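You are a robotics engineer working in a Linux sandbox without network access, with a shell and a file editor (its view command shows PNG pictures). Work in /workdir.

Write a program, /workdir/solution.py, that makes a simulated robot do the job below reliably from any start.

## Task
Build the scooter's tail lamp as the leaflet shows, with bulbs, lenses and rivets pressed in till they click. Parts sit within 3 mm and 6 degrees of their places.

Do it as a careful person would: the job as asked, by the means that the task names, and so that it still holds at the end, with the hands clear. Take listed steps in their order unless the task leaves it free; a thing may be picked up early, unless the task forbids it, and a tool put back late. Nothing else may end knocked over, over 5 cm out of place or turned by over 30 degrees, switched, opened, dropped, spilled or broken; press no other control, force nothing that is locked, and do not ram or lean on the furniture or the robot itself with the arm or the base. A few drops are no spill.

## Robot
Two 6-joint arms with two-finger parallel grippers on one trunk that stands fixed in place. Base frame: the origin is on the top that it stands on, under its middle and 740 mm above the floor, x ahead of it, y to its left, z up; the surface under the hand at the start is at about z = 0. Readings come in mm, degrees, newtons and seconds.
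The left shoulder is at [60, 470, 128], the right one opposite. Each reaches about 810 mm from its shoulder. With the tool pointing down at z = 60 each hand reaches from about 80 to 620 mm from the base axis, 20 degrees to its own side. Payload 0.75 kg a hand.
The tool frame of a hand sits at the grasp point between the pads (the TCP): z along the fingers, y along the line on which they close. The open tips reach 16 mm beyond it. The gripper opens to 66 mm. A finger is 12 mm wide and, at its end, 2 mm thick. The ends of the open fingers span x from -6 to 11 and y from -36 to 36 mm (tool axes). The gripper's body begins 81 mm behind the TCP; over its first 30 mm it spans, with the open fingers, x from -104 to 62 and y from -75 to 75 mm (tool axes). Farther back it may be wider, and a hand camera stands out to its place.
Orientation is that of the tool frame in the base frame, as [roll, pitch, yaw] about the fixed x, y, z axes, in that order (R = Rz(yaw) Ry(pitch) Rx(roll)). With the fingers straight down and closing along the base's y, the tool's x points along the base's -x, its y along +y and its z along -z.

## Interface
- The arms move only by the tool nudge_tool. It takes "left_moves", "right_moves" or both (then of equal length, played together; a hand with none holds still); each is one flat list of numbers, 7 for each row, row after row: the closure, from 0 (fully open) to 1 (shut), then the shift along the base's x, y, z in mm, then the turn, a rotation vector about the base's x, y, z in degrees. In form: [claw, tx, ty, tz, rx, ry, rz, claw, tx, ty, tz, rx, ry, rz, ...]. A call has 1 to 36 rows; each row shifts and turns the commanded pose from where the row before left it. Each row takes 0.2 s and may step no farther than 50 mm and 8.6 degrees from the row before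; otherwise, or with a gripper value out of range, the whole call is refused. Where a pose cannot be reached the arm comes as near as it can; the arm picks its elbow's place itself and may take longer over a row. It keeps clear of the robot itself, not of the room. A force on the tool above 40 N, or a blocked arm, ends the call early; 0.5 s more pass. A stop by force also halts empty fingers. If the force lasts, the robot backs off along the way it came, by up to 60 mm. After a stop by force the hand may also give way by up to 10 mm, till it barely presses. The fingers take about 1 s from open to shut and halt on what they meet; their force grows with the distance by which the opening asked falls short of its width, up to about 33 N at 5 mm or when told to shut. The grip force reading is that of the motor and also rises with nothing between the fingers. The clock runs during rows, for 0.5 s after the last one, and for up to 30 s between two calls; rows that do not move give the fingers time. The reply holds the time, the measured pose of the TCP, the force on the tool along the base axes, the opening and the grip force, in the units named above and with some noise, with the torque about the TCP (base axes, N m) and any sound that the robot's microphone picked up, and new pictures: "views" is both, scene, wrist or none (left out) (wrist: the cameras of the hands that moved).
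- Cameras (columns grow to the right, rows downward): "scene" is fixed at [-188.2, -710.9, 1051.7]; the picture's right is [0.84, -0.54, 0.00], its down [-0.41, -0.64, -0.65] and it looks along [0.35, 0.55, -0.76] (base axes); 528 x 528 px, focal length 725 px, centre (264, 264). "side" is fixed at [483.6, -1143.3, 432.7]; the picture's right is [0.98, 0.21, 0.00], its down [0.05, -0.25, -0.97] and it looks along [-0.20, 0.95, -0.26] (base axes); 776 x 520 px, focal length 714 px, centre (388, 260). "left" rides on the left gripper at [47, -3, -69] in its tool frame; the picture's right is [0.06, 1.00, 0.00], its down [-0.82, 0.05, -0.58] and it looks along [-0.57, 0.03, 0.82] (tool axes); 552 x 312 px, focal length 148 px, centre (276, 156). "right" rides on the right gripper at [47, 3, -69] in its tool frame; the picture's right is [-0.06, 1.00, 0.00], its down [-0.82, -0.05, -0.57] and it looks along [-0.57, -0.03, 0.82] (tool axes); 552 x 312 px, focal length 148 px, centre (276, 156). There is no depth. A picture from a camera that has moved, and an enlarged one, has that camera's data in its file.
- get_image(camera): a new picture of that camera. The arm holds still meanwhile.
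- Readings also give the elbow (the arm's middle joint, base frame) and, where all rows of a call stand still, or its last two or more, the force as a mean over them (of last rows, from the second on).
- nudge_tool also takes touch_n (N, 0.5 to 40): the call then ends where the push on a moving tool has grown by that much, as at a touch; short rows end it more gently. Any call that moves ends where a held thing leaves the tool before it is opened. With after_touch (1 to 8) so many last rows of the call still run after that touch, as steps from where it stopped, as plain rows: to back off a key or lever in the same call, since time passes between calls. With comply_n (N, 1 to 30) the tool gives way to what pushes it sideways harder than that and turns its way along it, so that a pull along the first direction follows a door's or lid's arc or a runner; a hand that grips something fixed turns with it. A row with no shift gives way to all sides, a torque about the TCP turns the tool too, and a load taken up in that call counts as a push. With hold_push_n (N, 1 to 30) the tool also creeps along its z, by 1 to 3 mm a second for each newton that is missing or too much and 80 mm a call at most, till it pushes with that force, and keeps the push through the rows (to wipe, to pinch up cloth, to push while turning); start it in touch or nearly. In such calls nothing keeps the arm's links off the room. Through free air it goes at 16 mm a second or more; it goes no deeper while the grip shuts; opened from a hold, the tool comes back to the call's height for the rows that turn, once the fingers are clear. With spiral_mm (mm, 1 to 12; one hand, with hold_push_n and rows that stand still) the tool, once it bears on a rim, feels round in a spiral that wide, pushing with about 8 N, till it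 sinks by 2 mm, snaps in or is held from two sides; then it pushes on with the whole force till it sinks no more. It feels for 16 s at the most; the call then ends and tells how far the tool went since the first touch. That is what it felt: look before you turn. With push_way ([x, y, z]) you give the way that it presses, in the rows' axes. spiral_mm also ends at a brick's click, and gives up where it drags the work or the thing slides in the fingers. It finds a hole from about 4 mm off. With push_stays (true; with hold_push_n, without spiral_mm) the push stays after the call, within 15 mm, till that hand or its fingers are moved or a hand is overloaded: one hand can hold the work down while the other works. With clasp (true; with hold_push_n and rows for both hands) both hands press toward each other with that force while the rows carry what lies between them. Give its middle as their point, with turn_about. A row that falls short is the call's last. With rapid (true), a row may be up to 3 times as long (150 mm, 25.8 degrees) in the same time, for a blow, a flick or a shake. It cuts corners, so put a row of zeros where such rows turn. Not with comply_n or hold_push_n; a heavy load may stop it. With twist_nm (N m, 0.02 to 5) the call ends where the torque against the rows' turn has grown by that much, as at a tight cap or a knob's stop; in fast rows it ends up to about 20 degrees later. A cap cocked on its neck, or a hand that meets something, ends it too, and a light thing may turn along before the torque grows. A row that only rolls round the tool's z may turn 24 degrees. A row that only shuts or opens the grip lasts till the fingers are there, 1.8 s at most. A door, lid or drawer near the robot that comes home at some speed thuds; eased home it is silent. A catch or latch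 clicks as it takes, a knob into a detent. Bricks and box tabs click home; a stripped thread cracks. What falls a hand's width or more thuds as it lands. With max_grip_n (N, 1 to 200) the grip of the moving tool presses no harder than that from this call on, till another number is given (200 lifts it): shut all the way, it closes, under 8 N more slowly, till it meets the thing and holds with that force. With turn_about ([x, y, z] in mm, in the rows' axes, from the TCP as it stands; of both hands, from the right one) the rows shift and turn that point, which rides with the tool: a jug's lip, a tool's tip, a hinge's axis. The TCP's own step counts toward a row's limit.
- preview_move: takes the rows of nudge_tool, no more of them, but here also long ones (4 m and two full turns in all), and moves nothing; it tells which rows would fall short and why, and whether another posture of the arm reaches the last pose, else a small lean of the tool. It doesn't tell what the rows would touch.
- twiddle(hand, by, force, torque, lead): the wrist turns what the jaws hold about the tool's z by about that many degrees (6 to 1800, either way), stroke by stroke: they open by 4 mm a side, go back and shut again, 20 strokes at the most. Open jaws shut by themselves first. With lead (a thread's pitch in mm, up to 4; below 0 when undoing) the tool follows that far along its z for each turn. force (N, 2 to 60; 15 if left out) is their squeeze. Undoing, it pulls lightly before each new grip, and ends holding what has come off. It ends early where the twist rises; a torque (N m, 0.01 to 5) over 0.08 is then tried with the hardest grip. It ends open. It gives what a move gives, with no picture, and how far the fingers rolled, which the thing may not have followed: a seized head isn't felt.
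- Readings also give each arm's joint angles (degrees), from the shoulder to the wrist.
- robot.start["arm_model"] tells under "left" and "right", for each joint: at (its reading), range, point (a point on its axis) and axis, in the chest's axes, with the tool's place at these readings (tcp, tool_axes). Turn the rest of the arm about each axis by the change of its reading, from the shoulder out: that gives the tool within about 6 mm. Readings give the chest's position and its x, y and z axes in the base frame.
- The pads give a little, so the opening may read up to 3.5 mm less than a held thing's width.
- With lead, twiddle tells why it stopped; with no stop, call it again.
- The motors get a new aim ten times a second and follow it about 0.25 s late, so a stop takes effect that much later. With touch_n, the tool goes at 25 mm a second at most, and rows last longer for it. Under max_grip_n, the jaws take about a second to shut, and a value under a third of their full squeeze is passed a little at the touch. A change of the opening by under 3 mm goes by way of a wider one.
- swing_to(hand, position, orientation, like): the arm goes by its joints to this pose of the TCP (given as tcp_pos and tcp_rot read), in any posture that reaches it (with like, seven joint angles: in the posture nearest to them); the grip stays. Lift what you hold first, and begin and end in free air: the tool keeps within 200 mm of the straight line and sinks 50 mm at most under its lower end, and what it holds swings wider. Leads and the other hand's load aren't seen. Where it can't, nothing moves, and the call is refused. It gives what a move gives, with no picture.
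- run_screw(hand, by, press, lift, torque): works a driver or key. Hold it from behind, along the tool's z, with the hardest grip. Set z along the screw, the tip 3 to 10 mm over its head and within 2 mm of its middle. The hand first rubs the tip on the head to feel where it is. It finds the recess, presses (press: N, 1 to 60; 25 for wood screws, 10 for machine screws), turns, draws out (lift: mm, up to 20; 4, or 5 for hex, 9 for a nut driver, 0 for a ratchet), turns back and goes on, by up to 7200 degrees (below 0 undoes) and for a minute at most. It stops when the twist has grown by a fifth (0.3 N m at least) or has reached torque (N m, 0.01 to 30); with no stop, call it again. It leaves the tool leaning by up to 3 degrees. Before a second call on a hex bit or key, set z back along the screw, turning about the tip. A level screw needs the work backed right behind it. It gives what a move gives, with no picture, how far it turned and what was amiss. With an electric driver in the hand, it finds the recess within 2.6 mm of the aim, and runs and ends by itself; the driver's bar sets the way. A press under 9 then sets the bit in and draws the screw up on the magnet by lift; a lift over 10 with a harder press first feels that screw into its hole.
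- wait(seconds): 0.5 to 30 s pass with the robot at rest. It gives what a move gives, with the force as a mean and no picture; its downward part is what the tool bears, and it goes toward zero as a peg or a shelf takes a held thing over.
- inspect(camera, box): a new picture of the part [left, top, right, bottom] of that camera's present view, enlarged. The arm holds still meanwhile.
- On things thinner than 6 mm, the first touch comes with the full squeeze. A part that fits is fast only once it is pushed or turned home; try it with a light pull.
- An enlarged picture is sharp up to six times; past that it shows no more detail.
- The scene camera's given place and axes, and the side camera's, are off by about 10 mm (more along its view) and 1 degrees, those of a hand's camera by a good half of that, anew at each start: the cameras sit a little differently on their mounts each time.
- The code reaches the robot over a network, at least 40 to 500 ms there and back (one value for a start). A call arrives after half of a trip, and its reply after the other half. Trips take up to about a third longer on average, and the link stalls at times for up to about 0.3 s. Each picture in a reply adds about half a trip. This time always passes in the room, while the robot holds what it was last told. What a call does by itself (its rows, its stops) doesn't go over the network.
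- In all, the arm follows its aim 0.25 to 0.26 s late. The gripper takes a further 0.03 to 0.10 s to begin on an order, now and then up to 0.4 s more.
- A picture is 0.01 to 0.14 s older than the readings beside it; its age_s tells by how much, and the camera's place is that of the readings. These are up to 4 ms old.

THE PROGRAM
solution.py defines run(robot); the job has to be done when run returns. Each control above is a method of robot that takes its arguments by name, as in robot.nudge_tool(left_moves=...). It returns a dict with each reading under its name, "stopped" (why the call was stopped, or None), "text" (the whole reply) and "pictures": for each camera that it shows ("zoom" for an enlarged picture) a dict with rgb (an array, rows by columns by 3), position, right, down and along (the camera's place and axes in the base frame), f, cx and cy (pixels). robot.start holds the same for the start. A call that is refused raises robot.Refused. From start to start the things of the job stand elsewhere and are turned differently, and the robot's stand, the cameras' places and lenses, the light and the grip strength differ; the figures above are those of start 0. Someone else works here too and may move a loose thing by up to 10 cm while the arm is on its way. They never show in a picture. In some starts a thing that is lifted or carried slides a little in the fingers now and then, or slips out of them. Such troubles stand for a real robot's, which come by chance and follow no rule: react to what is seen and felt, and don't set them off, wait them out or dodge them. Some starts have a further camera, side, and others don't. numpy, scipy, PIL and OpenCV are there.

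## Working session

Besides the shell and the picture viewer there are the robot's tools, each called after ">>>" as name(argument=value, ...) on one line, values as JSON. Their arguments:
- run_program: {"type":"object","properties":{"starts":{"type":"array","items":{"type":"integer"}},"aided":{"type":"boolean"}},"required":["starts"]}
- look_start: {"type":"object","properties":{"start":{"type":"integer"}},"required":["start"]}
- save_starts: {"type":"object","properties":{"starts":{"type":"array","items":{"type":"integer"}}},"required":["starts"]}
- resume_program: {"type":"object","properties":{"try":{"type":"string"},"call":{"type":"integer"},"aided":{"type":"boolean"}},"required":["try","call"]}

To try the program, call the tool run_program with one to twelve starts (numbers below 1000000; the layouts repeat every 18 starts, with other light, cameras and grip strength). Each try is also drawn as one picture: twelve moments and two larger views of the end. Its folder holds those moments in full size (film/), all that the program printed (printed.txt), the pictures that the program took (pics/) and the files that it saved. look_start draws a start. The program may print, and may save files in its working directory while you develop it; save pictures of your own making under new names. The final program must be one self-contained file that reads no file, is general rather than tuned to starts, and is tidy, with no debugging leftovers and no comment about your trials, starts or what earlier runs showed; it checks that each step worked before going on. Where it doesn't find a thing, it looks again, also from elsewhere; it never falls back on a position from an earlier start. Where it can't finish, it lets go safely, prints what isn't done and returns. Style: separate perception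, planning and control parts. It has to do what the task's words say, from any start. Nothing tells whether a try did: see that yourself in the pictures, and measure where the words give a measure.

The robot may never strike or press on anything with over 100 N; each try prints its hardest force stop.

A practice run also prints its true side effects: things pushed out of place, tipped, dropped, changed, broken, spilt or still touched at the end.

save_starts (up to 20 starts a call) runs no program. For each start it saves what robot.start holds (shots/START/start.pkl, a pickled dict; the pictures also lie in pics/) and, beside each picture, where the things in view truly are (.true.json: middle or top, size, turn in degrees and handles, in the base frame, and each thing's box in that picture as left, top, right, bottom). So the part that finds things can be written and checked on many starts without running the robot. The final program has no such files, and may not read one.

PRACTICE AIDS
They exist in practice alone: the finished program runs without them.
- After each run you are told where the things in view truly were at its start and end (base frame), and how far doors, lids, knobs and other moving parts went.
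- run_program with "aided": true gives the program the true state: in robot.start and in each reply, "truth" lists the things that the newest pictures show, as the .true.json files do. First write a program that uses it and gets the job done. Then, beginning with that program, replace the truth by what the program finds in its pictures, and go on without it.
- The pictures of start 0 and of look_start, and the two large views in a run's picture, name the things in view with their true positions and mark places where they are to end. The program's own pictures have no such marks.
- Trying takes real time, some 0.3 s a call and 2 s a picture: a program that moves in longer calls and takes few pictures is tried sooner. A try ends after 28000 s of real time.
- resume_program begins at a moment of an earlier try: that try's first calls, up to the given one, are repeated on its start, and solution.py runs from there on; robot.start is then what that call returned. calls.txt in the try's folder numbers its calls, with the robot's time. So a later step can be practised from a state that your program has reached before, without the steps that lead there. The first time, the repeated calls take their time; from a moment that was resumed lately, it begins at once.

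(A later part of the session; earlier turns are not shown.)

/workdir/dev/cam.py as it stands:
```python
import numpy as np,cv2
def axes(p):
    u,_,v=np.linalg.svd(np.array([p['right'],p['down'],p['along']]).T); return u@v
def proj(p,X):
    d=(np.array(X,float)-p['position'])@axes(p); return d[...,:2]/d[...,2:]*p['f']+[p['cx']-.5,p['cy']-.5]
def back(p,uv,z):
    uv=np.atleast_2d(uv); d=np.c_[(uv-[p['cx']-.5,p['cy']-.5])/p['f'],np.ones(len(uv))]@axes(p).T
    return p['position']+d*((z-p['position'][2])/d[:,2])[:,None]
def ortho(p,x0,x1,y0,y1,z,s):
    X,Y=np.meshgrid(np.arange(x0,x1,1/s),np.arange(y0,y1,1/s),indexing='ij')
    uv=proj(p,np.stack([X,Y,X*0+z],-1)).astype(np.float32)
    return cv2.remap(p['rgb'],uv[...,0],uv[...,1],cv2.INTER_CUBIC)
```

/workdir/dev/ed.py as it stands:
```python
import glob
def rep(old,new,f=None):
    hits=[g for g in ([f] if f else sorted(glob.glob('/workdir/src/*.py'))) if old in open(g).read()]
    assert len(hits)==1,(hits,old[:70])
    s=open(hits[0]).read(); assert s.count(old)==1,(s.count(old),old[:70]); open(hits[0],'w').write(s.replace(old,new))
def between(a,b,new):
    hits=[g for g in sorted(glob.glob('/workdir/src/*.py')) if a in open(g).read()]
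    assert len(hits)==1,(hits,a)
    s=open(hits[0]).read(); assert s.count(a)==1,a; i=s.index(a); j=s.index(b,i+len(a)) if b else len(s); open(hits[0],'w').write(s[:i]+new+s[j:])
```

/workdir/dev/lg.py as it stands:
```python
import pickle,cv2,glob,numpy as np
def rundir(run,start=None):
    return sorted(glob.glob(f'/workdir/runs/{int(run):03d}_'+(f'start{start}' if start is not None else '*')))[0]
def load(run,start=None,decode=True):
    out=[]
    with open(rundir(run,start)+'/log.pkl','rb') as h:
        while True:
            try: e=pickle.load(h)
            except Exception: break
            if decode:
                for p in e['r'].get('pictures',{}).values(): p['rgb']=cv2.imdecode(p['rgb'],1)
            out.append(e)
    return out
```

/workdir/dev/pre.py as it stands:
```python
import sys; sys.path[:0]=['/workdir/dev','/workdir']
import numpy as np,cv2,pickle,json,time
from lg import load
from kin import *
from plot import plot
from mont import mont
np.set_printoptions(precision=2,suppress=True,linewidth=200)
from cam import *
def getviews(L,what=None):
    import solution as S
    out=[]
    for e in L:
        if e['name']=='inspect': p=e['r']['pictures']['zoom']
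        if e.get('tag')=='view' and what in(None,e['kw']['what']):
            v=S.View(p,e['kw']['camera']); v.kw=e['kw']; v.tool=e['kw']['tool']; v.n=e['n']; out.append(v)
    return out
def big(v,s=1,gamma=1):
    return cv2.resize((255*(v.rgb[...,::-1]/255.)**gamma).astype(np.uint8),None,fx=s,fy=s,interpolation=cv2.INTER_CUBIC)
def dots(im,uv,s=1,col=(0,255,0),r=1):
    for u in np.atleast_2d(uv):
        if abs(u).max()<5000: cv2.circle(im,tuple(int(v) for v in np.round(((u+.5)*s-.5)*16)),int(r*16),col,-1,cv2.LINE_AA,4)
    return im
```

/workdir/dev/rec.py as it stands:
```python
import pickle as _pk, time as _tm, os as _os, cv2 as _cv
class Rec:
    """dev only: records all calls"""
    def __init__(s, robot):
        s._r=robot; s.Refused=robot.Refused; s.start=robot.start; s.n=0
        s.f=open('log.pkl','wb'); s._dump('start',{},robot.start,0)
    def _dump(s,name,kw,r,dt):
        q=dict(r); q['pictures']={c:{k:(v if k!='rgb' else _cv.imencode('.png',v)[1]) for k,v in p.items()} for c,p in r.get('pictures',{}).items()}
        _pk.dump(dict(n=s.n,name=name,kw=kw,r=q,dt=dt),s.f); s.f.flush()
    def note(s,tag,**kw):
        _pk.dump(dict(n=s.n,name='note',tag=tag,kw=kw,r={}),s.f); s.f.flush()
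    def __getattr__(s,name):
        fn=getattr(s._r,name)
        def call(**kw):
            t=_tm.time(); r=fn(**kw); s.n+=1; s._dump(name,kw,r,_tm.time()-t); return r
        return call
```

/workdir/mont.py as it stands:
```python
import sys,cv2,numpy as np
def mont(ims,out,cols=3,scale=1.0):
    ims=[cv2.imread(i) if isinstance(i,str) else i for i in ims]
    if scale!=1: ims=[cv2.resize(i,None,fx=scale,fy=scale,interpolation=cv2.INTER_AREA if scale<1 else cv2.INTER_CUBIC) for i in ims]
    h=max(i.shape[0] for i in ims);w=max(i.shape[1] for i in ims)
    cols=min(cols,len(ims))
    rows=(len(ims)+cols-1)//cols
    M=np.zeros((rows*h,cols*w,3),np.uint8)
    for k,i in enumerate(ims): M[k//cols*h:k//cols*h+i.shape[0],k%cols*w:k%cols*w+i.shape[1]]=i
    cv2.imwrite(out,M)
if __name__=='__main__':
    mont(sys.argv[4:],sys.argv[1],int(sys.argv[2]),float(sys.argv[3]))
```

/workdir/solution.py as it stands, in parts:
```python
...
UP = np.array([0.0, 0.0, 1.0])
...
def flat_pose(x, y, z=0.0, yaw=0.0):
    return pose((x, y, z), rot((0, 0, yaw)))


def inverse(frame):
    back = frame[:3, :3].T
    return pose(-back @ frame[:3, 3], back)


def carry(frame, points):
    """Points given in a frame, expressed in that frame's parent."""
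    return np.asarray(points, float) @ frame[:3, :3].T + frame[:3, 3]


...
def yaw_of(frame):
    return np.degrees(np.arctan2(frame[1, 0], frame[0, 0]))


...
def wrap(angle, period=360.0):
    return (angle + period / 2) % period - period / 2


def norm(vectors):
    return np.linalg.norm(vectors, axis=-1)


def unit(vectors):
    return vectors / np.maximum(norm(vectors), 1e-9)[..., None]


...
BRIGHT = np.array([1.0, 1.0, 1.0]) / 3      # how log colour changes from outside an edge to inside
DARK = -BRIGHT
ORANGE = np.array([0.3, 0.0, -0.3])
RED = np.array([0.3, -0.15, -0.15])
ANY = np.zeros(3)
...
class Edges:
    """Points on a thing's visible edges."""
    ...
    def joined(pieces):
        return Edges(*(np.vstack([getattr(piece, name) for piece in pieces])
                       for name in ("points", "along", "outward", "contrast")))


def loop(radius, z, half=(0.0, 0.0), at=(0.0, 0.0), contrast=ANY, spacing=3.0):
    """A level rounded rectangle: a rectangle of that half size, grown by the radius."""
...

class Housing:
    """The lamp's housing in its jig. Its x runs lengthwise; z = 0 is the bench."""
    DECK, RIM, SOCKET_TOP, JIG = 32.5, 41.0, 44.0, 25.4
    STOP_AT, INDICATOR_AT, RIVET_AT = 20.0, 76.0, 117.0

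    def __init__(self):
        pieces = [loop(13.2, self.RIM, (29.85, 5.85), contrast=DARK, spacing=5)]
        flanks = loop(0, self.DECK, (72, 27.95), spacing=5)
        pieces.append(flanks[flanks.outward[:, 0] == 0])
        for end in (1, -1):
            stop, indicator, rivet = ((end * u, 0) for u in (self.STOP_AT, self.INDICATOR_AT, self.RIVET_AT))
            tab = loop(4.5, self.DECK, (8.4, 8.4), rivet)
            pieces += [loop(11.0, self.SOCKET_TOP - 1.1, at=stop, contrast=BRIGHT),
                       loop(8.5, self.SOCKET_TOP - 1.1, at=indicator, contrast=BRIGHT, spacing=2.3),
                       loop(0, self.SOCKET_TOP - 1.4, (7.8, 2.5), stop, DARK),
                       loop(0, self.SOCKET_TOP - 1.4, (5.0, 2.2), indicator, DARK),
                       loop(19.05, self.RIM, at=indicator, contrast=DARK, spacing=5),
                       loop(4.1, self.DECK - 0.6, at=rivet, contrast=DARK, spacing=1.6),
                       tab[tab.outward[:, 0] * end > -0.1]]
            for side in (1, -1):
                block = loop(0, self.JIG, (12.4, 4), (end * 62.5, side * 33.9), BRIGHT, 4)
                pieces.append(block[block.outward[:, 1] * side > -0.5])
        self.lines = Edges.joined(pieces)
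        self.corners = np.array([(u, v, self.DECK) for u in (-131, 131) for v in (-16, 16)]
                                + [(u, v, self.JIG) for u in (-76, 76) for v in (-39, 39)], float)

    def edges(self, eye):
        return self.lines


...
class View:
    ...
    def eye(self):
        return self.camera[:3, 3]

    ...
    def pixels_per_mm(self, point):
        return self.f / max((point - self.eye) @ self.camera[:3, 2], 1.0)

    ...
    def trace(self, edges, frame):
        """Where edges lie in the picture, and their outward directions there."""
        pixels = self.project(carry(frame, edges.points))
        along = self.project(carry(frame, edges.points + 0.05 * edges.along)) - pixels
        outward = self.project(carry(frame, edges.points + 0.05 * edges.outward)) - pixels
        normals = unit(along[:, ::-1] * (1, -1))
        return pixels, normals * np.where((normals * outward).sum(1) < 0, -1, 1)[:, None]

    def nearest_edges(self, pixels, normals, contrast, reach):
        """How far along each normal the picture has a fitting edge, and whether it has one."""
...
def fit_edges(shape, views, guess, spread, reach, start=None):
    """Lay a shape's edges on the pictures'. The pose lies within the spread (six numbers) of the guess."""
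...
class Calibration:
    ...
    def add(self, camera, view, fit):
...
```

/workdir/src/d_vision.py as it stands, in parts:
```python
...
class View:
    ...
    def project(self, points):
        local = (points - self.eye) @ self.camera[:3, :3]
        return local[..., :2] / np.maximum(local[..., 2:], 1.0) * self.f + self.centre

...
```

```bash
cd /workdir; cat > /tmp/a.py <<'E'
from pre import *
L=load(7)
for e in L:
    if e.get('tag')=='cal': k=e['kw']; print(round(k['sup'],2),round(k['shown'],2),k['pred'],round(k['z']))
    if e.get('tag')=='calres': print(e['kw']['values']); print(e['kw']['res'][25:].reshape(-1,6).std(0))
ims=[]
for v in getviews(L,'hand'):
    T=v.kw['T']; im=big(v,1.5,.6); ax=0 if abs(T[:3,0]@v.camera[:3,0])>.5 else 1; st=10 if v.f>400 else 25
    for i in range(-6,7):
        for k in range(-10,3): dots(im,v.project(T[:3,3]+T[:3,ax]*i*st+T[:3,2]*k*st),1.5,(0,0,255) if i>=0 else (255,255,0),3 if i==k==0 else 1)
    ims.append(im[::-1,::-1])
mont(ims,'v/a.png',2)
E
./py /tmp/a.py
```

```text
0.99 1.0 [ -9.11 -14.98   2.11  -2.23   1.45  -0.05] 224
0.99 0.99 [ 2.08 -1.51  0.97  0.01  0.28  0.66] 171
0.99 0.87 [ 1.39 -1.54  0.07  0.05 -0.11  0.71] 190
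0.99 0.82 [ 0.89  0.44  0.08  0.03 -0.16 -0.15] 167
1.0 1.0 [-0.27 -0.74  0.09 -0.29  0.02 -0.08] 155
0.98 1.0 [-0.19  0.52 -0.29  0.25 -0.04 -0.08] 122
0.99 0.78 [-0.06  0.16 -0.03  0.12  0.01  0.05] 168
0.99 1.0 [-0.35 -0.32 -0.03 -0.13 -0.03 -0.05] 221
1.0 1.0 [ 0.03  0.1  -0.06  0.07  0.01  0.02] 110
0.99 1.0 [ 0.19 -0.47  0.3  -0.16 -0.03 -0.06] 132
0.99 1.0 [ 4.07  0.55  5.07 -0.5  -1.02  1.31] 224
0.99 1.0 [-5.79  3.42 -1.79  0.09 -0.02 -0.38] 168
1.0 0.88 [-0.45 -0.25 -0.02 -0.05 -0.05 -0.09] 188
0.99 0.84 [-0.21  0.51  0.13  0.17  0.08  0.02] 165
1.0 1.0 [-0.13 -0.   -0.21  0.02  0.01 -0.01] 155
0.98 1.0 [-0.18  0.57 -0.24  0.17 -0.02  0.03] 123
0.99 0.82 [-0.14  0.12  0.03  0.03  0.12 -0.01] 163
1.0 1.0 [-0.09  0.64 -0.16  0.03  0.05 -0.06] 215
0.99 1.0 [-0.04  0.25  0.32  0.04 -0.03 -0.01] 105
1.0 1.0 [ 0.1   0.14  0.09 -0.04 -0.05  0.02] 123
[ -0.96   0.27  -0.28   1.62  -1.95  -0.95   6.6    0.36   0.23  -0.2   -0.14  -0.27  -0.25  -0.13   0.24   0.2   -1.04  -0.9   -1.82  -5.67  -9.45  -0.01   0.21   0.04 266.85 -40.45   0.58  89.74]
[0.47 0.62 0.46 0.53 0.24 0.29]
```

View /workdir/v/a.png

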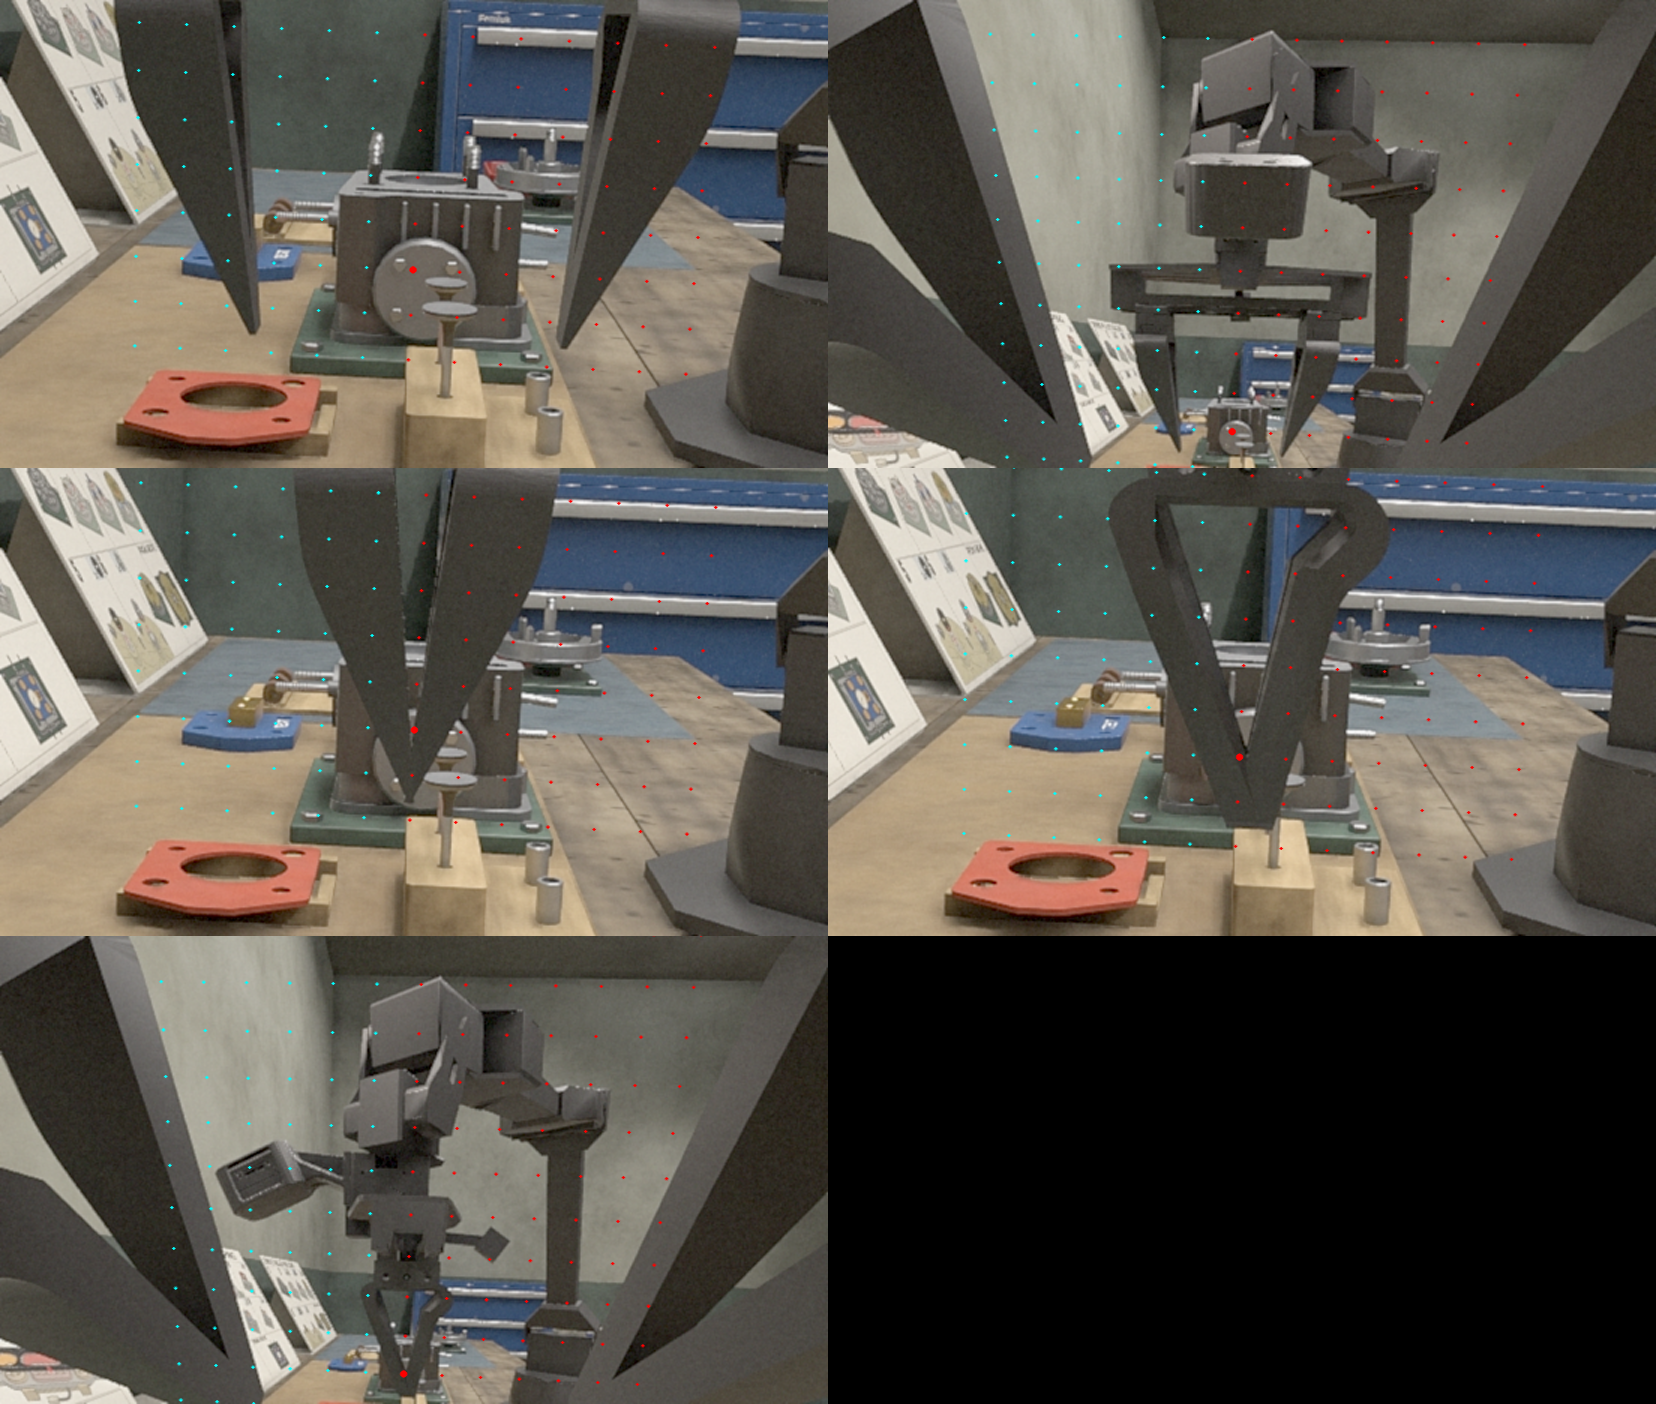

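```bash
cd /workdir; cat > /tmp/a.py <<'E'
from pre import *
L=load(7); V=getviews(L,'part'); print([(i,v.kw['truth']['name'],round(v.f)) for i,v in enumerate(V)])
mont([big(v)[::-1,::-1] for v in V[:5]+V[12:]],'v/a.png',3)
mont([big(v,1.4)[::-1,::-1][:,190:590] for v in V[5:12]],'v/b.png',4)
E
./py /tmp/a.py
```

```text
[(0, 'long reflector', 554), (1, 'long reflector', 888), (2, 'long reflector', 888), (3, 'round reflector', 593), (4, 'round reflector', 888), (5, 'clear stop bulb', 888), (6, 'clear stop bulb', 888), (7, 'clear stop bulb', 808), (8, 'orange indicator bulb', 888), (9, 'orange indicator bulb', 888), (10, 'push rivet', 888), (11, 'push rivet', 888), (12, 'black lamp surround', 367), (13, 'black lamp surround', 407), (14, 'red lens', 681), (15, 'red lens', 888), (16, 'red lens', 377), (17, 'orange lens', 888), (18, 'orange lens', 510)]
```

View /workdir/v/a.png

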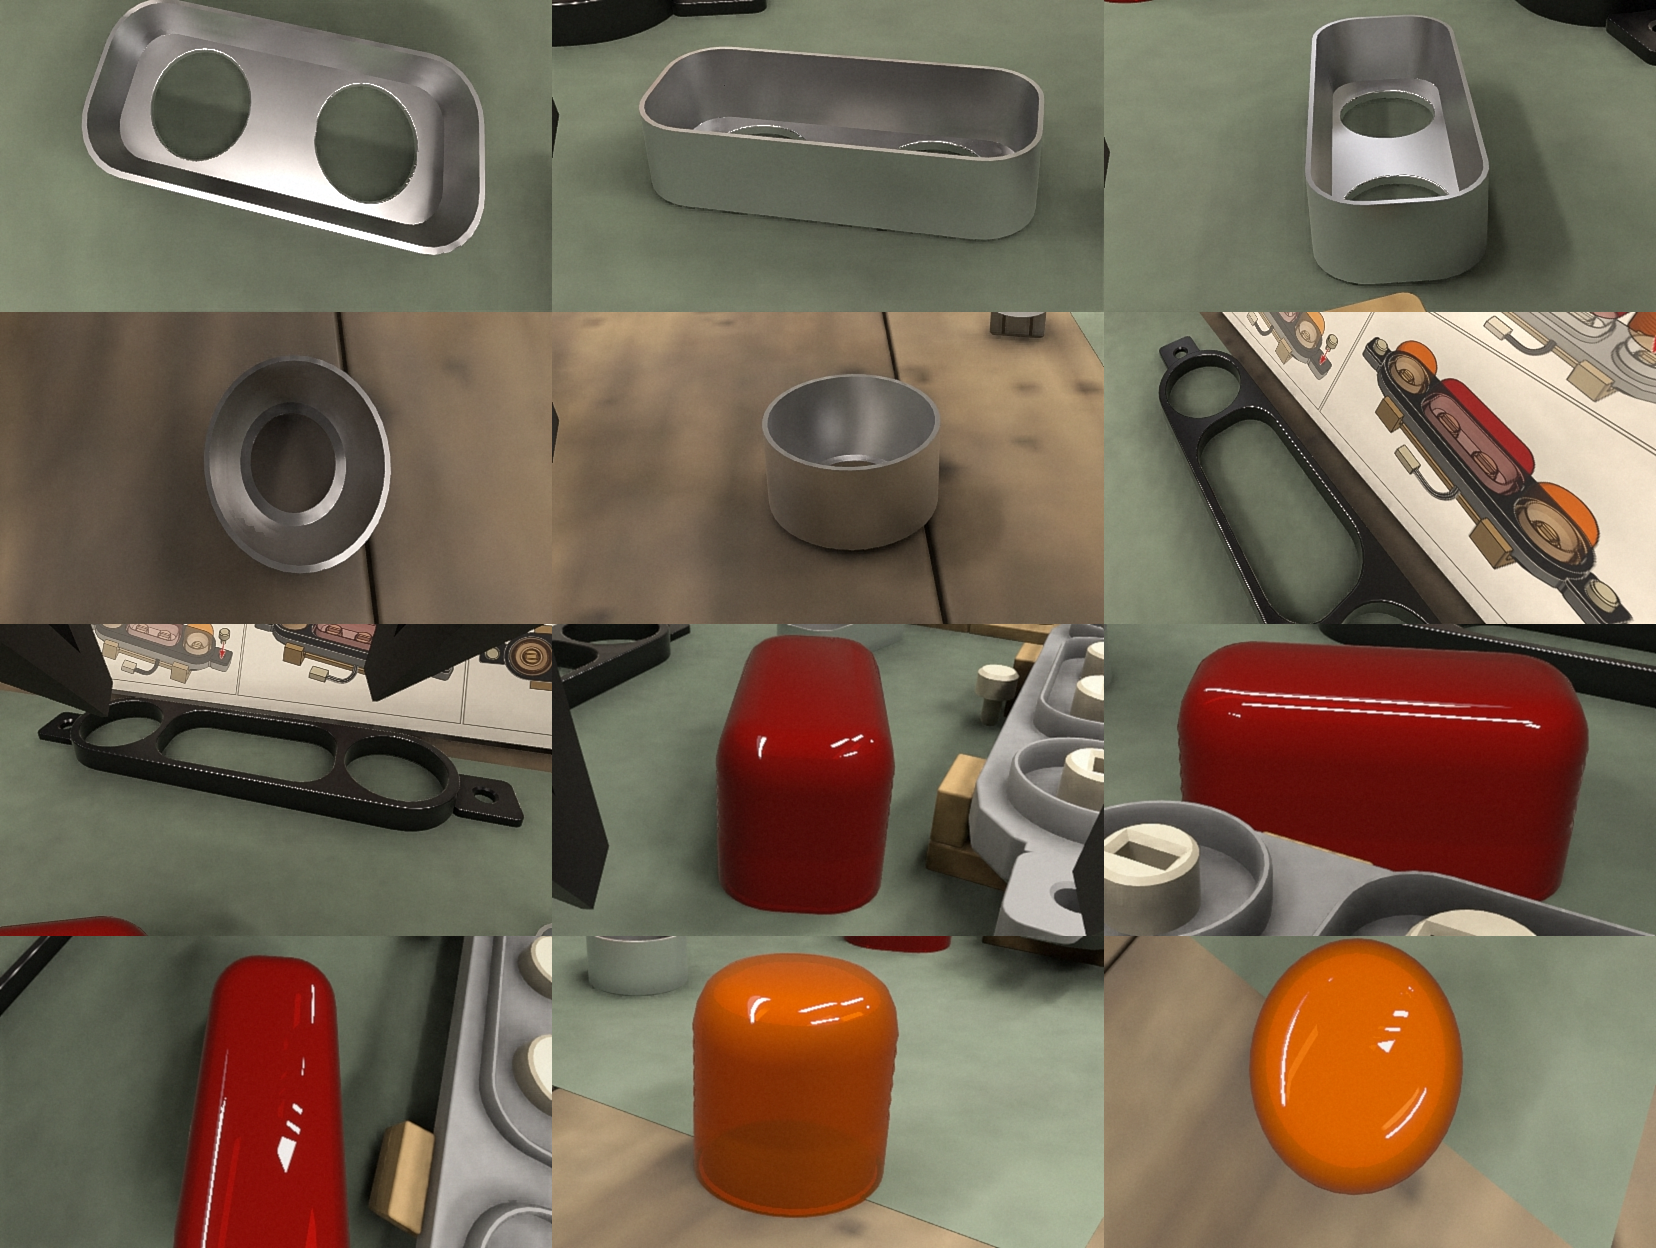

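View /workdir/v/b.png

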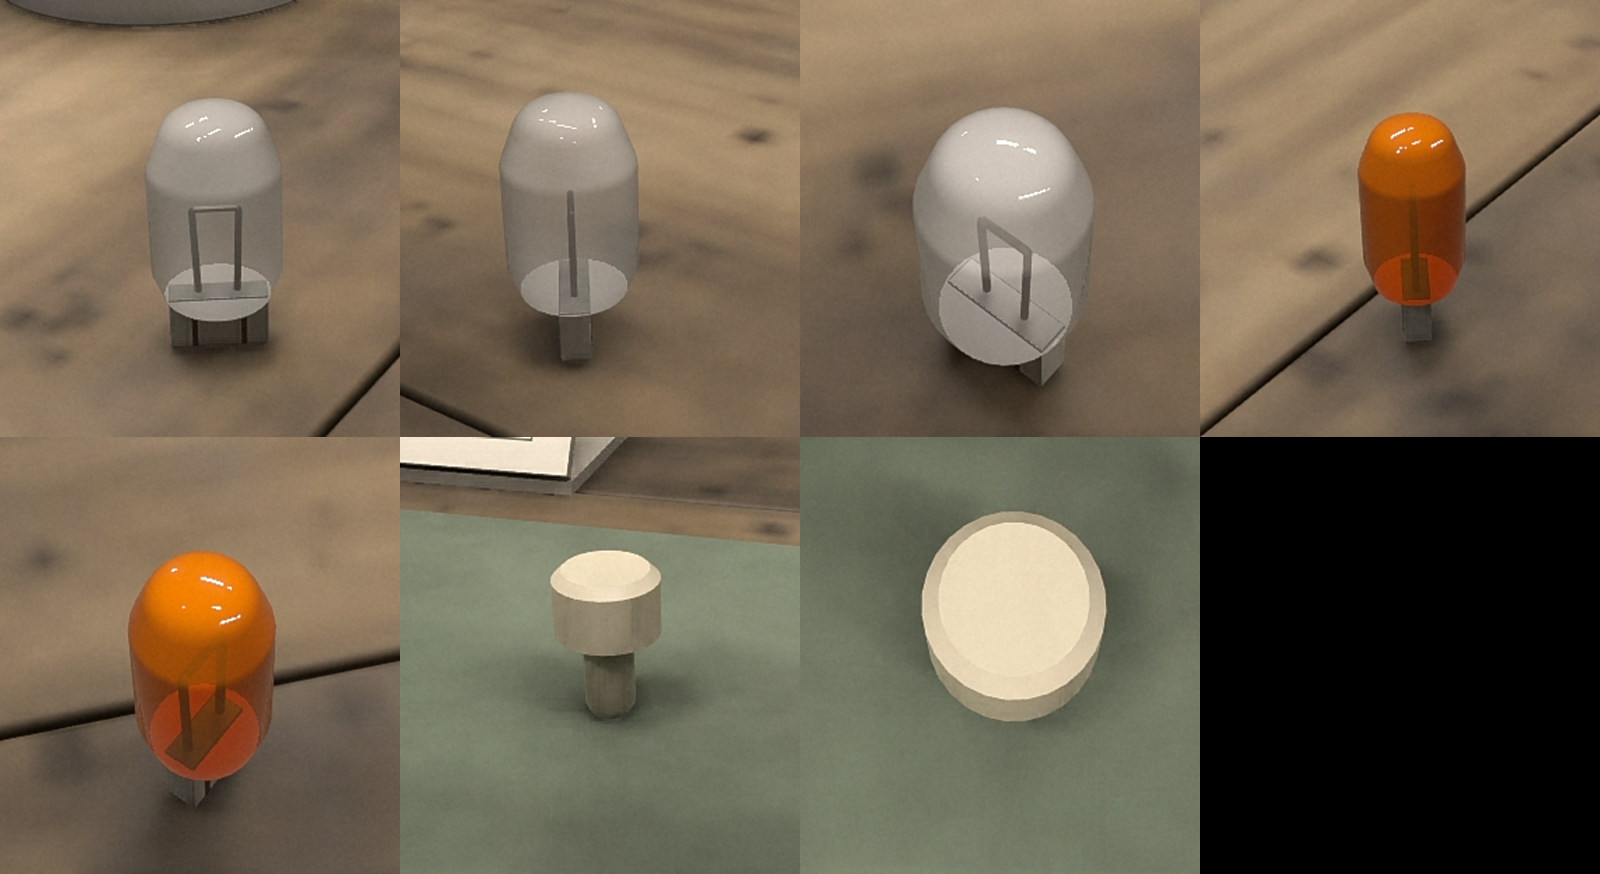

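```bash
cd /workdir; ./py - <<'E'
from ed import *
rep('''class Housing:
''','''class Solid:
    """A convex body: a level rectangle, grown by a radius that changes with height."""

    def __init__(self, profile, half=(0.0, 0.0), at=(0.0, 0.0), contrast=ANY):
        self.half, self.at, self.contrast = np.array(half, float), np.array(at, float), contrast
        profile = np.array(profile, float)
        turn = np.radians(np.add.outer([0, 90, 180, 270], np.linspace(0.01, 89.99, 10)).ravel())
        ways = np.c_[np.cos(turn), np.sin(turn)]
        self.cloud = np.vstack([np.c_[np.sign(ways) * half + radius * ways + at, np.full(len(ways), z)]
                                for radius, z in profile])
        self.centre = (self.cloud.min(0) + self.cloud.max(0)) / 2
        walls = unit(np.diff(profile, axis=0))[:, ::-1] * (1, -1)
        self.walls = np.vstack([walls, (0, -1), (0, 1)])
        self.levels = np.r_[(walls * profile[1:]).sum(1), -profile[0, 1], profile[-1, 1]]

    def distance(self, points):
        """A lower bound of the distance to the body; below zero inside it."""
        beyond = abs(points[..., :2] - self.at) - self.half
        radius = norm(np.maximum(beyond, 0)) + np.minimum(beyond.max(-1), 0)
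        return (np.stack([radius, points[..., 2]], -1) @ self.walls.T - self.levels).max(-1)

    def covers(self, eye, points):
        """Which points the body hides from the eye."""
        rays = points[:, None] + unit(eye - points)[:, None] * np.geomspace(0.5, 60, 20)[:, None]
        return self.distance(rays).min(1) < 0.1

    def outline(self, eye, count=56):
        sight = unit(self.centre - eye)
        across = unit(np.cross(sight, np.eye(3)[abs(sight).argmin()]))
        rays = self.cloud - eye
        flat = rays @ np.array([across, np.cross(sight, across)]).T / (rays @ sight)[:, None]
        hull = cv2.convexHull((1000 * flat).astype(np.float32), returnPoints=False).ravel()
        hull = np.r_[hull, hull[0]]
        run = np.r_[0, np.cumsum(norm(np.diff(flat[hull], axis=0)))]
        place = np.interp((np.arange(count) + 0.5) / count * run[-1], run, np.arange(len(hull)))
        first, second = self.cloud[hull[place.astype(int)]], self.cloud[hull[place.astype(int) + 1]]
        points = first + (second - first) * (place % 1)[:, None]
        outward = unit(np.cross(second - first, points - eye))
        outward *= np.sign(((points - self.centre) * outward).sum(1))[:, None]
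        return Edges(points, np.cross(outward, unit(points - eye)), outward, np.tile(self.contrast, (count, 1)))


def prism(radius, bottom, top, half=(0.0, 0.0), at=(0.0, 0.0), contrast=ANY):
    return Solid([(radius, bottom), (radius, top)], half, at, contrast)


def seen_through(mouth, eye, edges):
    """Those edges inside a hollow that the eye sees through the hollow's top."""
    top = mouth.cloud[:, 2].max()
    rays = eye - edges.points
    exits = edges.points + rays * ((top - edges.points[:, 2]) / np.maximum(rays[:, 2], 1e-3))[:, None]
    exits[:, 2] = mouth.centre[2]
    return edges[mouth.distance(exits) < -0.3]


class Shape:
    """A part's form. It stands on z = 0, and x is its long way."""

    def __init__(self, *solids):
        self.solids = solids
        self.cloud = np.vstack([solid.cloud for solid in solids])
        self.size = np.ptp(self.cloud, axis=0)
        self.centre = self.size[2] / 2 * UP

    def edges(self, eye):
        pieces = []
        for solid in self.solids:
            outline = solid.outline(eye, int(np.clip(1.2 * norm(np.ptp(solid.cloud, axis=0)), 28, 110)))
            for other in self.solids:
                if other is not solid:
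                    outline = outline[~other.covers(eye, outline.points)]
            pieces.append(outline)
        return Edges.joined(pieces + self.inner_edges(eye))

    def inner_edges(self, eye):
        return []


class Reflector(Shape):
    def __init__(self, radius, half, holes, hole, floor, height=20.0, wall=1.2):
        super().__init__(Solid([(radius - 0.6, 0), (radius, 0.8), (radius, height)], half))
        self.mouth = prism(radius - wall, 0, height, half)
        self.rim = loop(radius - wall, height, half, contrast=DARK)
        self.holes = Edges.joined([loop(hole, floor, at=(x, 0)) for x in holes])

    def inner_edges(self, eye):
        if eye[2] < 0:
            return [self.holes]
        return [self.rim, seen_through(self.mouth, eye, self.holes)] if eye[2] > self.size[2] else []


class Bulb(Shape):
    """A glass on a flat blade. The glass's floor and the blade's top show through the glass."""

    def __init__(self, profile, blade, contrast, floor_contrast):
        radius, z = profile[0]
        super().__init__(Solid(profile, contrast=contrast), prism(0.05, 0, z, blade))
        self.floor = loop(radius, z, contrast=floor_contrast, spacing=1.5)
        self.blade_top = loop(0, z + 0.3, blade, contrast=-floor_contrast, spacing=0.9)

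    def inner_edges(self, eye):
        return [self.floor, self.blade_top] if unit(eye - self.centre)[2] > 0.3 else []


class Rivet(Shape):
    def __init__(self, head, neck, shoulder, top, crown, stem, tip):
        super().__init__(Solid([(head, neck), (head, shoulder), (crown, top)]),
                         Solid([(tip, 0), (stem, 2), (stem, neck)]))
        self.crown = loop(crown, top, contrast=BRIGHT, spacing=1.5)

    def inner_edges(self, eye):
        return [self.crown] if eye[2] > self.size[2] else []


class Surround(Shape):
    def __init__(self, radius, height, tab, opening, corner, length, hole):
        ends = (-1, 1)
        super().__init__(prism(radius, 0, height, (76, 0), contrast=DARK),
                         *(prism(4.5, 0, tab, (10.5, 8.5), (115 * end, 0), DARK) for end in ends))
        windows = [(corner, height, (length - corner, opening - corner), (0, 0))]
        windows += [(opening, height, (0, 0), (76 * end, 0)) for end in ends]
        windows += [(hole, tab, (0, 0), (117 * end, 0)) for end in ends]
        self.windows = [(prism(r, 0, z, half, at), loop(r, z, half, at, BRIGHT, 5), loop(r, 0, half, at, BRIGHT, 5))
                        for r, z, half, at in windows]

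    def inner_edges(self, eye):
        pieces = []
        for mouth, top, bottom in self.windows:
            pieces += [top[((eye - top.points) * top.outward).sum(1) > 0], seen_through(mouth, eye, bottom)]
        return pieces


class Housing:
''')
E
cat src/[a-d]_*.py dev/rec.py dev/e4.py dev/e4b.py > solution.py
cat > dev/sfit.py <<'E'
from pre import *
from solution import *
from scipy.spatial import cKDTree
L=load(7); V=getviews(L,'part')
def dome(r,z0,z1,rt,p=2,n=6):
    t=np.linspace(0,np.pi/2,n+1); return [(rt+(r-rt)*max(np.cos(a),0)**(2/p),z0+(z1-z0)*np.sin(a)**(2/p)) for a in t]
M={'long reflector':(lambda r,a,b,h,f,H,w:Reflector(r,(a-r,b-r),(-20,20),h,f,H,w),[12,42,18,11.8,1.5,20,1.2]),
'round reflector':(lambda r,h,f,H,w:Reflector(r,(0,0),(0,),h,f,H,w),[18,9.3,1.5,20,1.2]),
'clear stop bulb':(lambda r0,z0,r,z1,z2,r3,z3,r4,z5,a,b:Bulb([(r0,z0),(r,z1),(r,z2),(r3,z3),(r4,z5-1.3),(2,z5)],(a,b),ANY,BRIGHT),[8,10,10,14,31,8,37,5,41,7.5,2.2]),
'orange indicator bulb':(lambda r0,z0,r,z1,z2,r3,z3,r4,z5,a,b:Bulb([(r0,z0),(r,z1),(r,z2),(r3,z3),(r4,z5-1),(1.5,z5)],(a,b),ORANGE,np.array([.5,0,0])),[6,9,7.5,12,29,6,34,3.8,37,4.7,1.9]),
'push rivet':(Rivet,[8,14,22.5,24,6.5,3.75,2.8]),
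'black lamp surround':(Surround,[28.3,14,4,23.8,17.8,47.8,4.2]),
'red lens':(lambda r,a,b,z0,z1,rt,p:Shape(Solid([(r,0)]+dome(r,z0,z1,rt,p),(a-r,b-r),contrast=RED)),[17,47,23,32,48,2,2]),
'orange lens':(lambda r,z0,z1,rt,p:Shape(Solid([(r,0)]+dome(r,z0,z1,rt,p),contrast=ORANGE)),[23,32,48,3,2])}
ims=[]
for name,(mk,x0) in M.items():
    W=[v for v in V if v.kw['truth']['name']==name]; t=W[0].kw['truth']; x0=np.array(x0,float); x=x0.copy(); F=flat_pose(*t['centre'][:2],0,t['yaw'])
    rnd=name in('round reflector','push rivet','orange lens')
    for it in range(6):
        sh=mk(*x); f=fit_edges(sh,W,flat_pose(*F[:3,3],yaw_of(F)),(2,2,1,.01,.01,.01 if rnd else 3),2); F=f.frame
        Fs=[fit_edges(sh,[v],F,(.05,.05,.05,.01,.01,.01),1).frame for v in W]; obs=[]
        for v,G in zip(W,Fs):
            e=sh.edges(carry(inverse(G),v.eye)); px,n=v.trace(e,G); o,ok=v.nearest_edges(px,n,e.contrast,max(2,v.pixels_per_mm(G[:3,3])*(1.2 if it<3 else .5))); obs.append(np.c_[px+n*o[:,None],n*10][ok])
        def res(y):
            s=mk(*y); out=[(y-x0)*.15]
            for v,G,o in zip(W,Fs,obs):
                px,n=v.trace(s.edges(carry(inverse(G),v.eye)),G); k=cKDTree(np.c_[px,n*10]).query(o)[1]; out.append(((o[:,:2]-px[k])*unit(n[k]+o[:,2:]/10)).sum(1))
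            return np.concatenate(out)
        x=least_squares(res,x,jac=lambda y:np.array([(res(y+d)-res(y-d))/.1 for d in np.eye(len(y))*.05]).T,loss='cauchy',f_scale=.7,max_nfev=8).x
    print(name,x,'pose',F[:3,3]-[*t['centre'][:2],0],round(wrap(yaw_of(F)-t['yaw']),1),round(f.support,2))
    for v,G in list(zip(W,Fs))[-2:]:
        if name!='black lamp surround' and 'bulb' not in name and 'lens' not in name and v is not W[-1]: continue
        if 'lens' in name and v is W[-1]: continue
        ims.append(dots(big(v),v.trace(mk(*x).edges(carry(inverse(G),v.eye)),G)[0],r=.8)[::-1,::-1])
mont(ims,'v/a.png',3)
E
./py dev/sfit.py
```

```text
long reflector [12.03 42.02 18.03 12.03  2.35 19.7   1.11] pose [ 4.09 -0.69  0.02] 0.0 0.9
round reflector [18.04  9.23  2.79 19.83  1.13] pose [ 3.68 -0.19 -0.41] -0.0 0.97
clear stop bulb [ 8.17  9.98  9.99 14.67 31.4   7.51 38.03  5.91 40.95  7.62  2.37] pose [ 3.77 -0.33 -1.01] -0.4 0.91
orange indicator bulb [ 6.14  9.09  7.49 13.77 29.11  5.74 33.78  4.85 35.98  4.93  2.05] pose [ 2.81  0.13 -0.13] -0.2 0.89
push rivet [ 7.99 13.9  22.52 24.02  6.46  3.83  2.52] pose [ 2.63 -1.3   0.04] 0.0 0.88
black lamp surround [27.86 13.79  4.05 24.2  17.24 47.62  4.65] pose [ 0.21  0.04 -0.81] -0.2 0.36
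red lens [15.71 46.85 22.52 33.29 47.6   2.11  2.24] pose [ 4.55 -0.43  1.15] -0.6 0.56/workdir/dev/sfit.py:6: RuntimeWarning: divide by zero encountered in scalar power
  t=np.linspace(0,np.pi/2,n+1); return [(rt+(r-rt)*max(np.cos(a),0)**(2/p),z0+(z1-z0)*np.sin(a)**(2/p)) for a in t]
/workdir/solution.py:86: RuntimeWarning: invalid value encountered in divide
  return vectors / np.maximum(norm(vectors), 1e-9)[..., None]
/workdir/solution.py:225: RuntimeWarning: invalid value encountered in multiply
  self.levels = np.r_[(walls * profile[1:]).sum(1), -profile[0, 1], profile[-1, 1]]
/workdir/solution.py:274: RuntimeWarning: invalid value encountered in multiply
  self.centre = self.size[2] / 2 * UP
/workdir/solution.py:247: RuntimeWarning: invalid value encountered in cast
  first, second = self.cloud[hull[place.astype(int)]], self.cloud[hull[place.astype(int) + 1]]
Traceback (most recent call last):
  File "/workdir/dev/sfit.py", line 29, in <module>
    x=least_squares(res,x,jac=lambda y:np.array([(res(y+d)-res(y-d))/.1 for d in np.eye(len(y))*.05]).T,loss='cauchy',f_scale=.7,max_nfev=8).x
      ~~~~~~~~~~~~~^^^^^^^^^^^^^^^^^^^^^^^^^^^^^^^^^^^^^^^^^^^^^^^^^^^^^^^^^^^^^^^^^^^^^^^^^^^^^^^^^^^^^^^^^^^^^^^^^^^^^^^^^^^^^^^^^^^^^^^^^
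  File "/workdir/dev/sfit.py", line 27, in res
    px,n=v.trace(s.edges(carry(inverse(G),v.eye)),G); k=cKDTree(np.c_[px,n*10]).query(o)[1]; out.append(((o[:,:2]-px[k])*unit(n[k]+o[:,2:]/10)).sum(1))
                 ~~~~~~~^^^^^^^^^^^^^^^^^^^^^^^^^
  File "/workdir/solution.py", line 279, in edges
    outline = solid.outline(eye, int(np.clip(1.2 * norm(np.ptp(solid.cloud, axis=0)), 28, 110)))
  File "/workdir/solution.py", line 247, in outline
    first, second = self.cloud[hull[place.astype(int)]], self.cloud[hull[place.astype(int) + 1]]
                               ~~~~^^^^^^^^^^^^^^^^^^^
IndexError: index -9223372036854775808 is out of bounds for axis 0 with size 2
```

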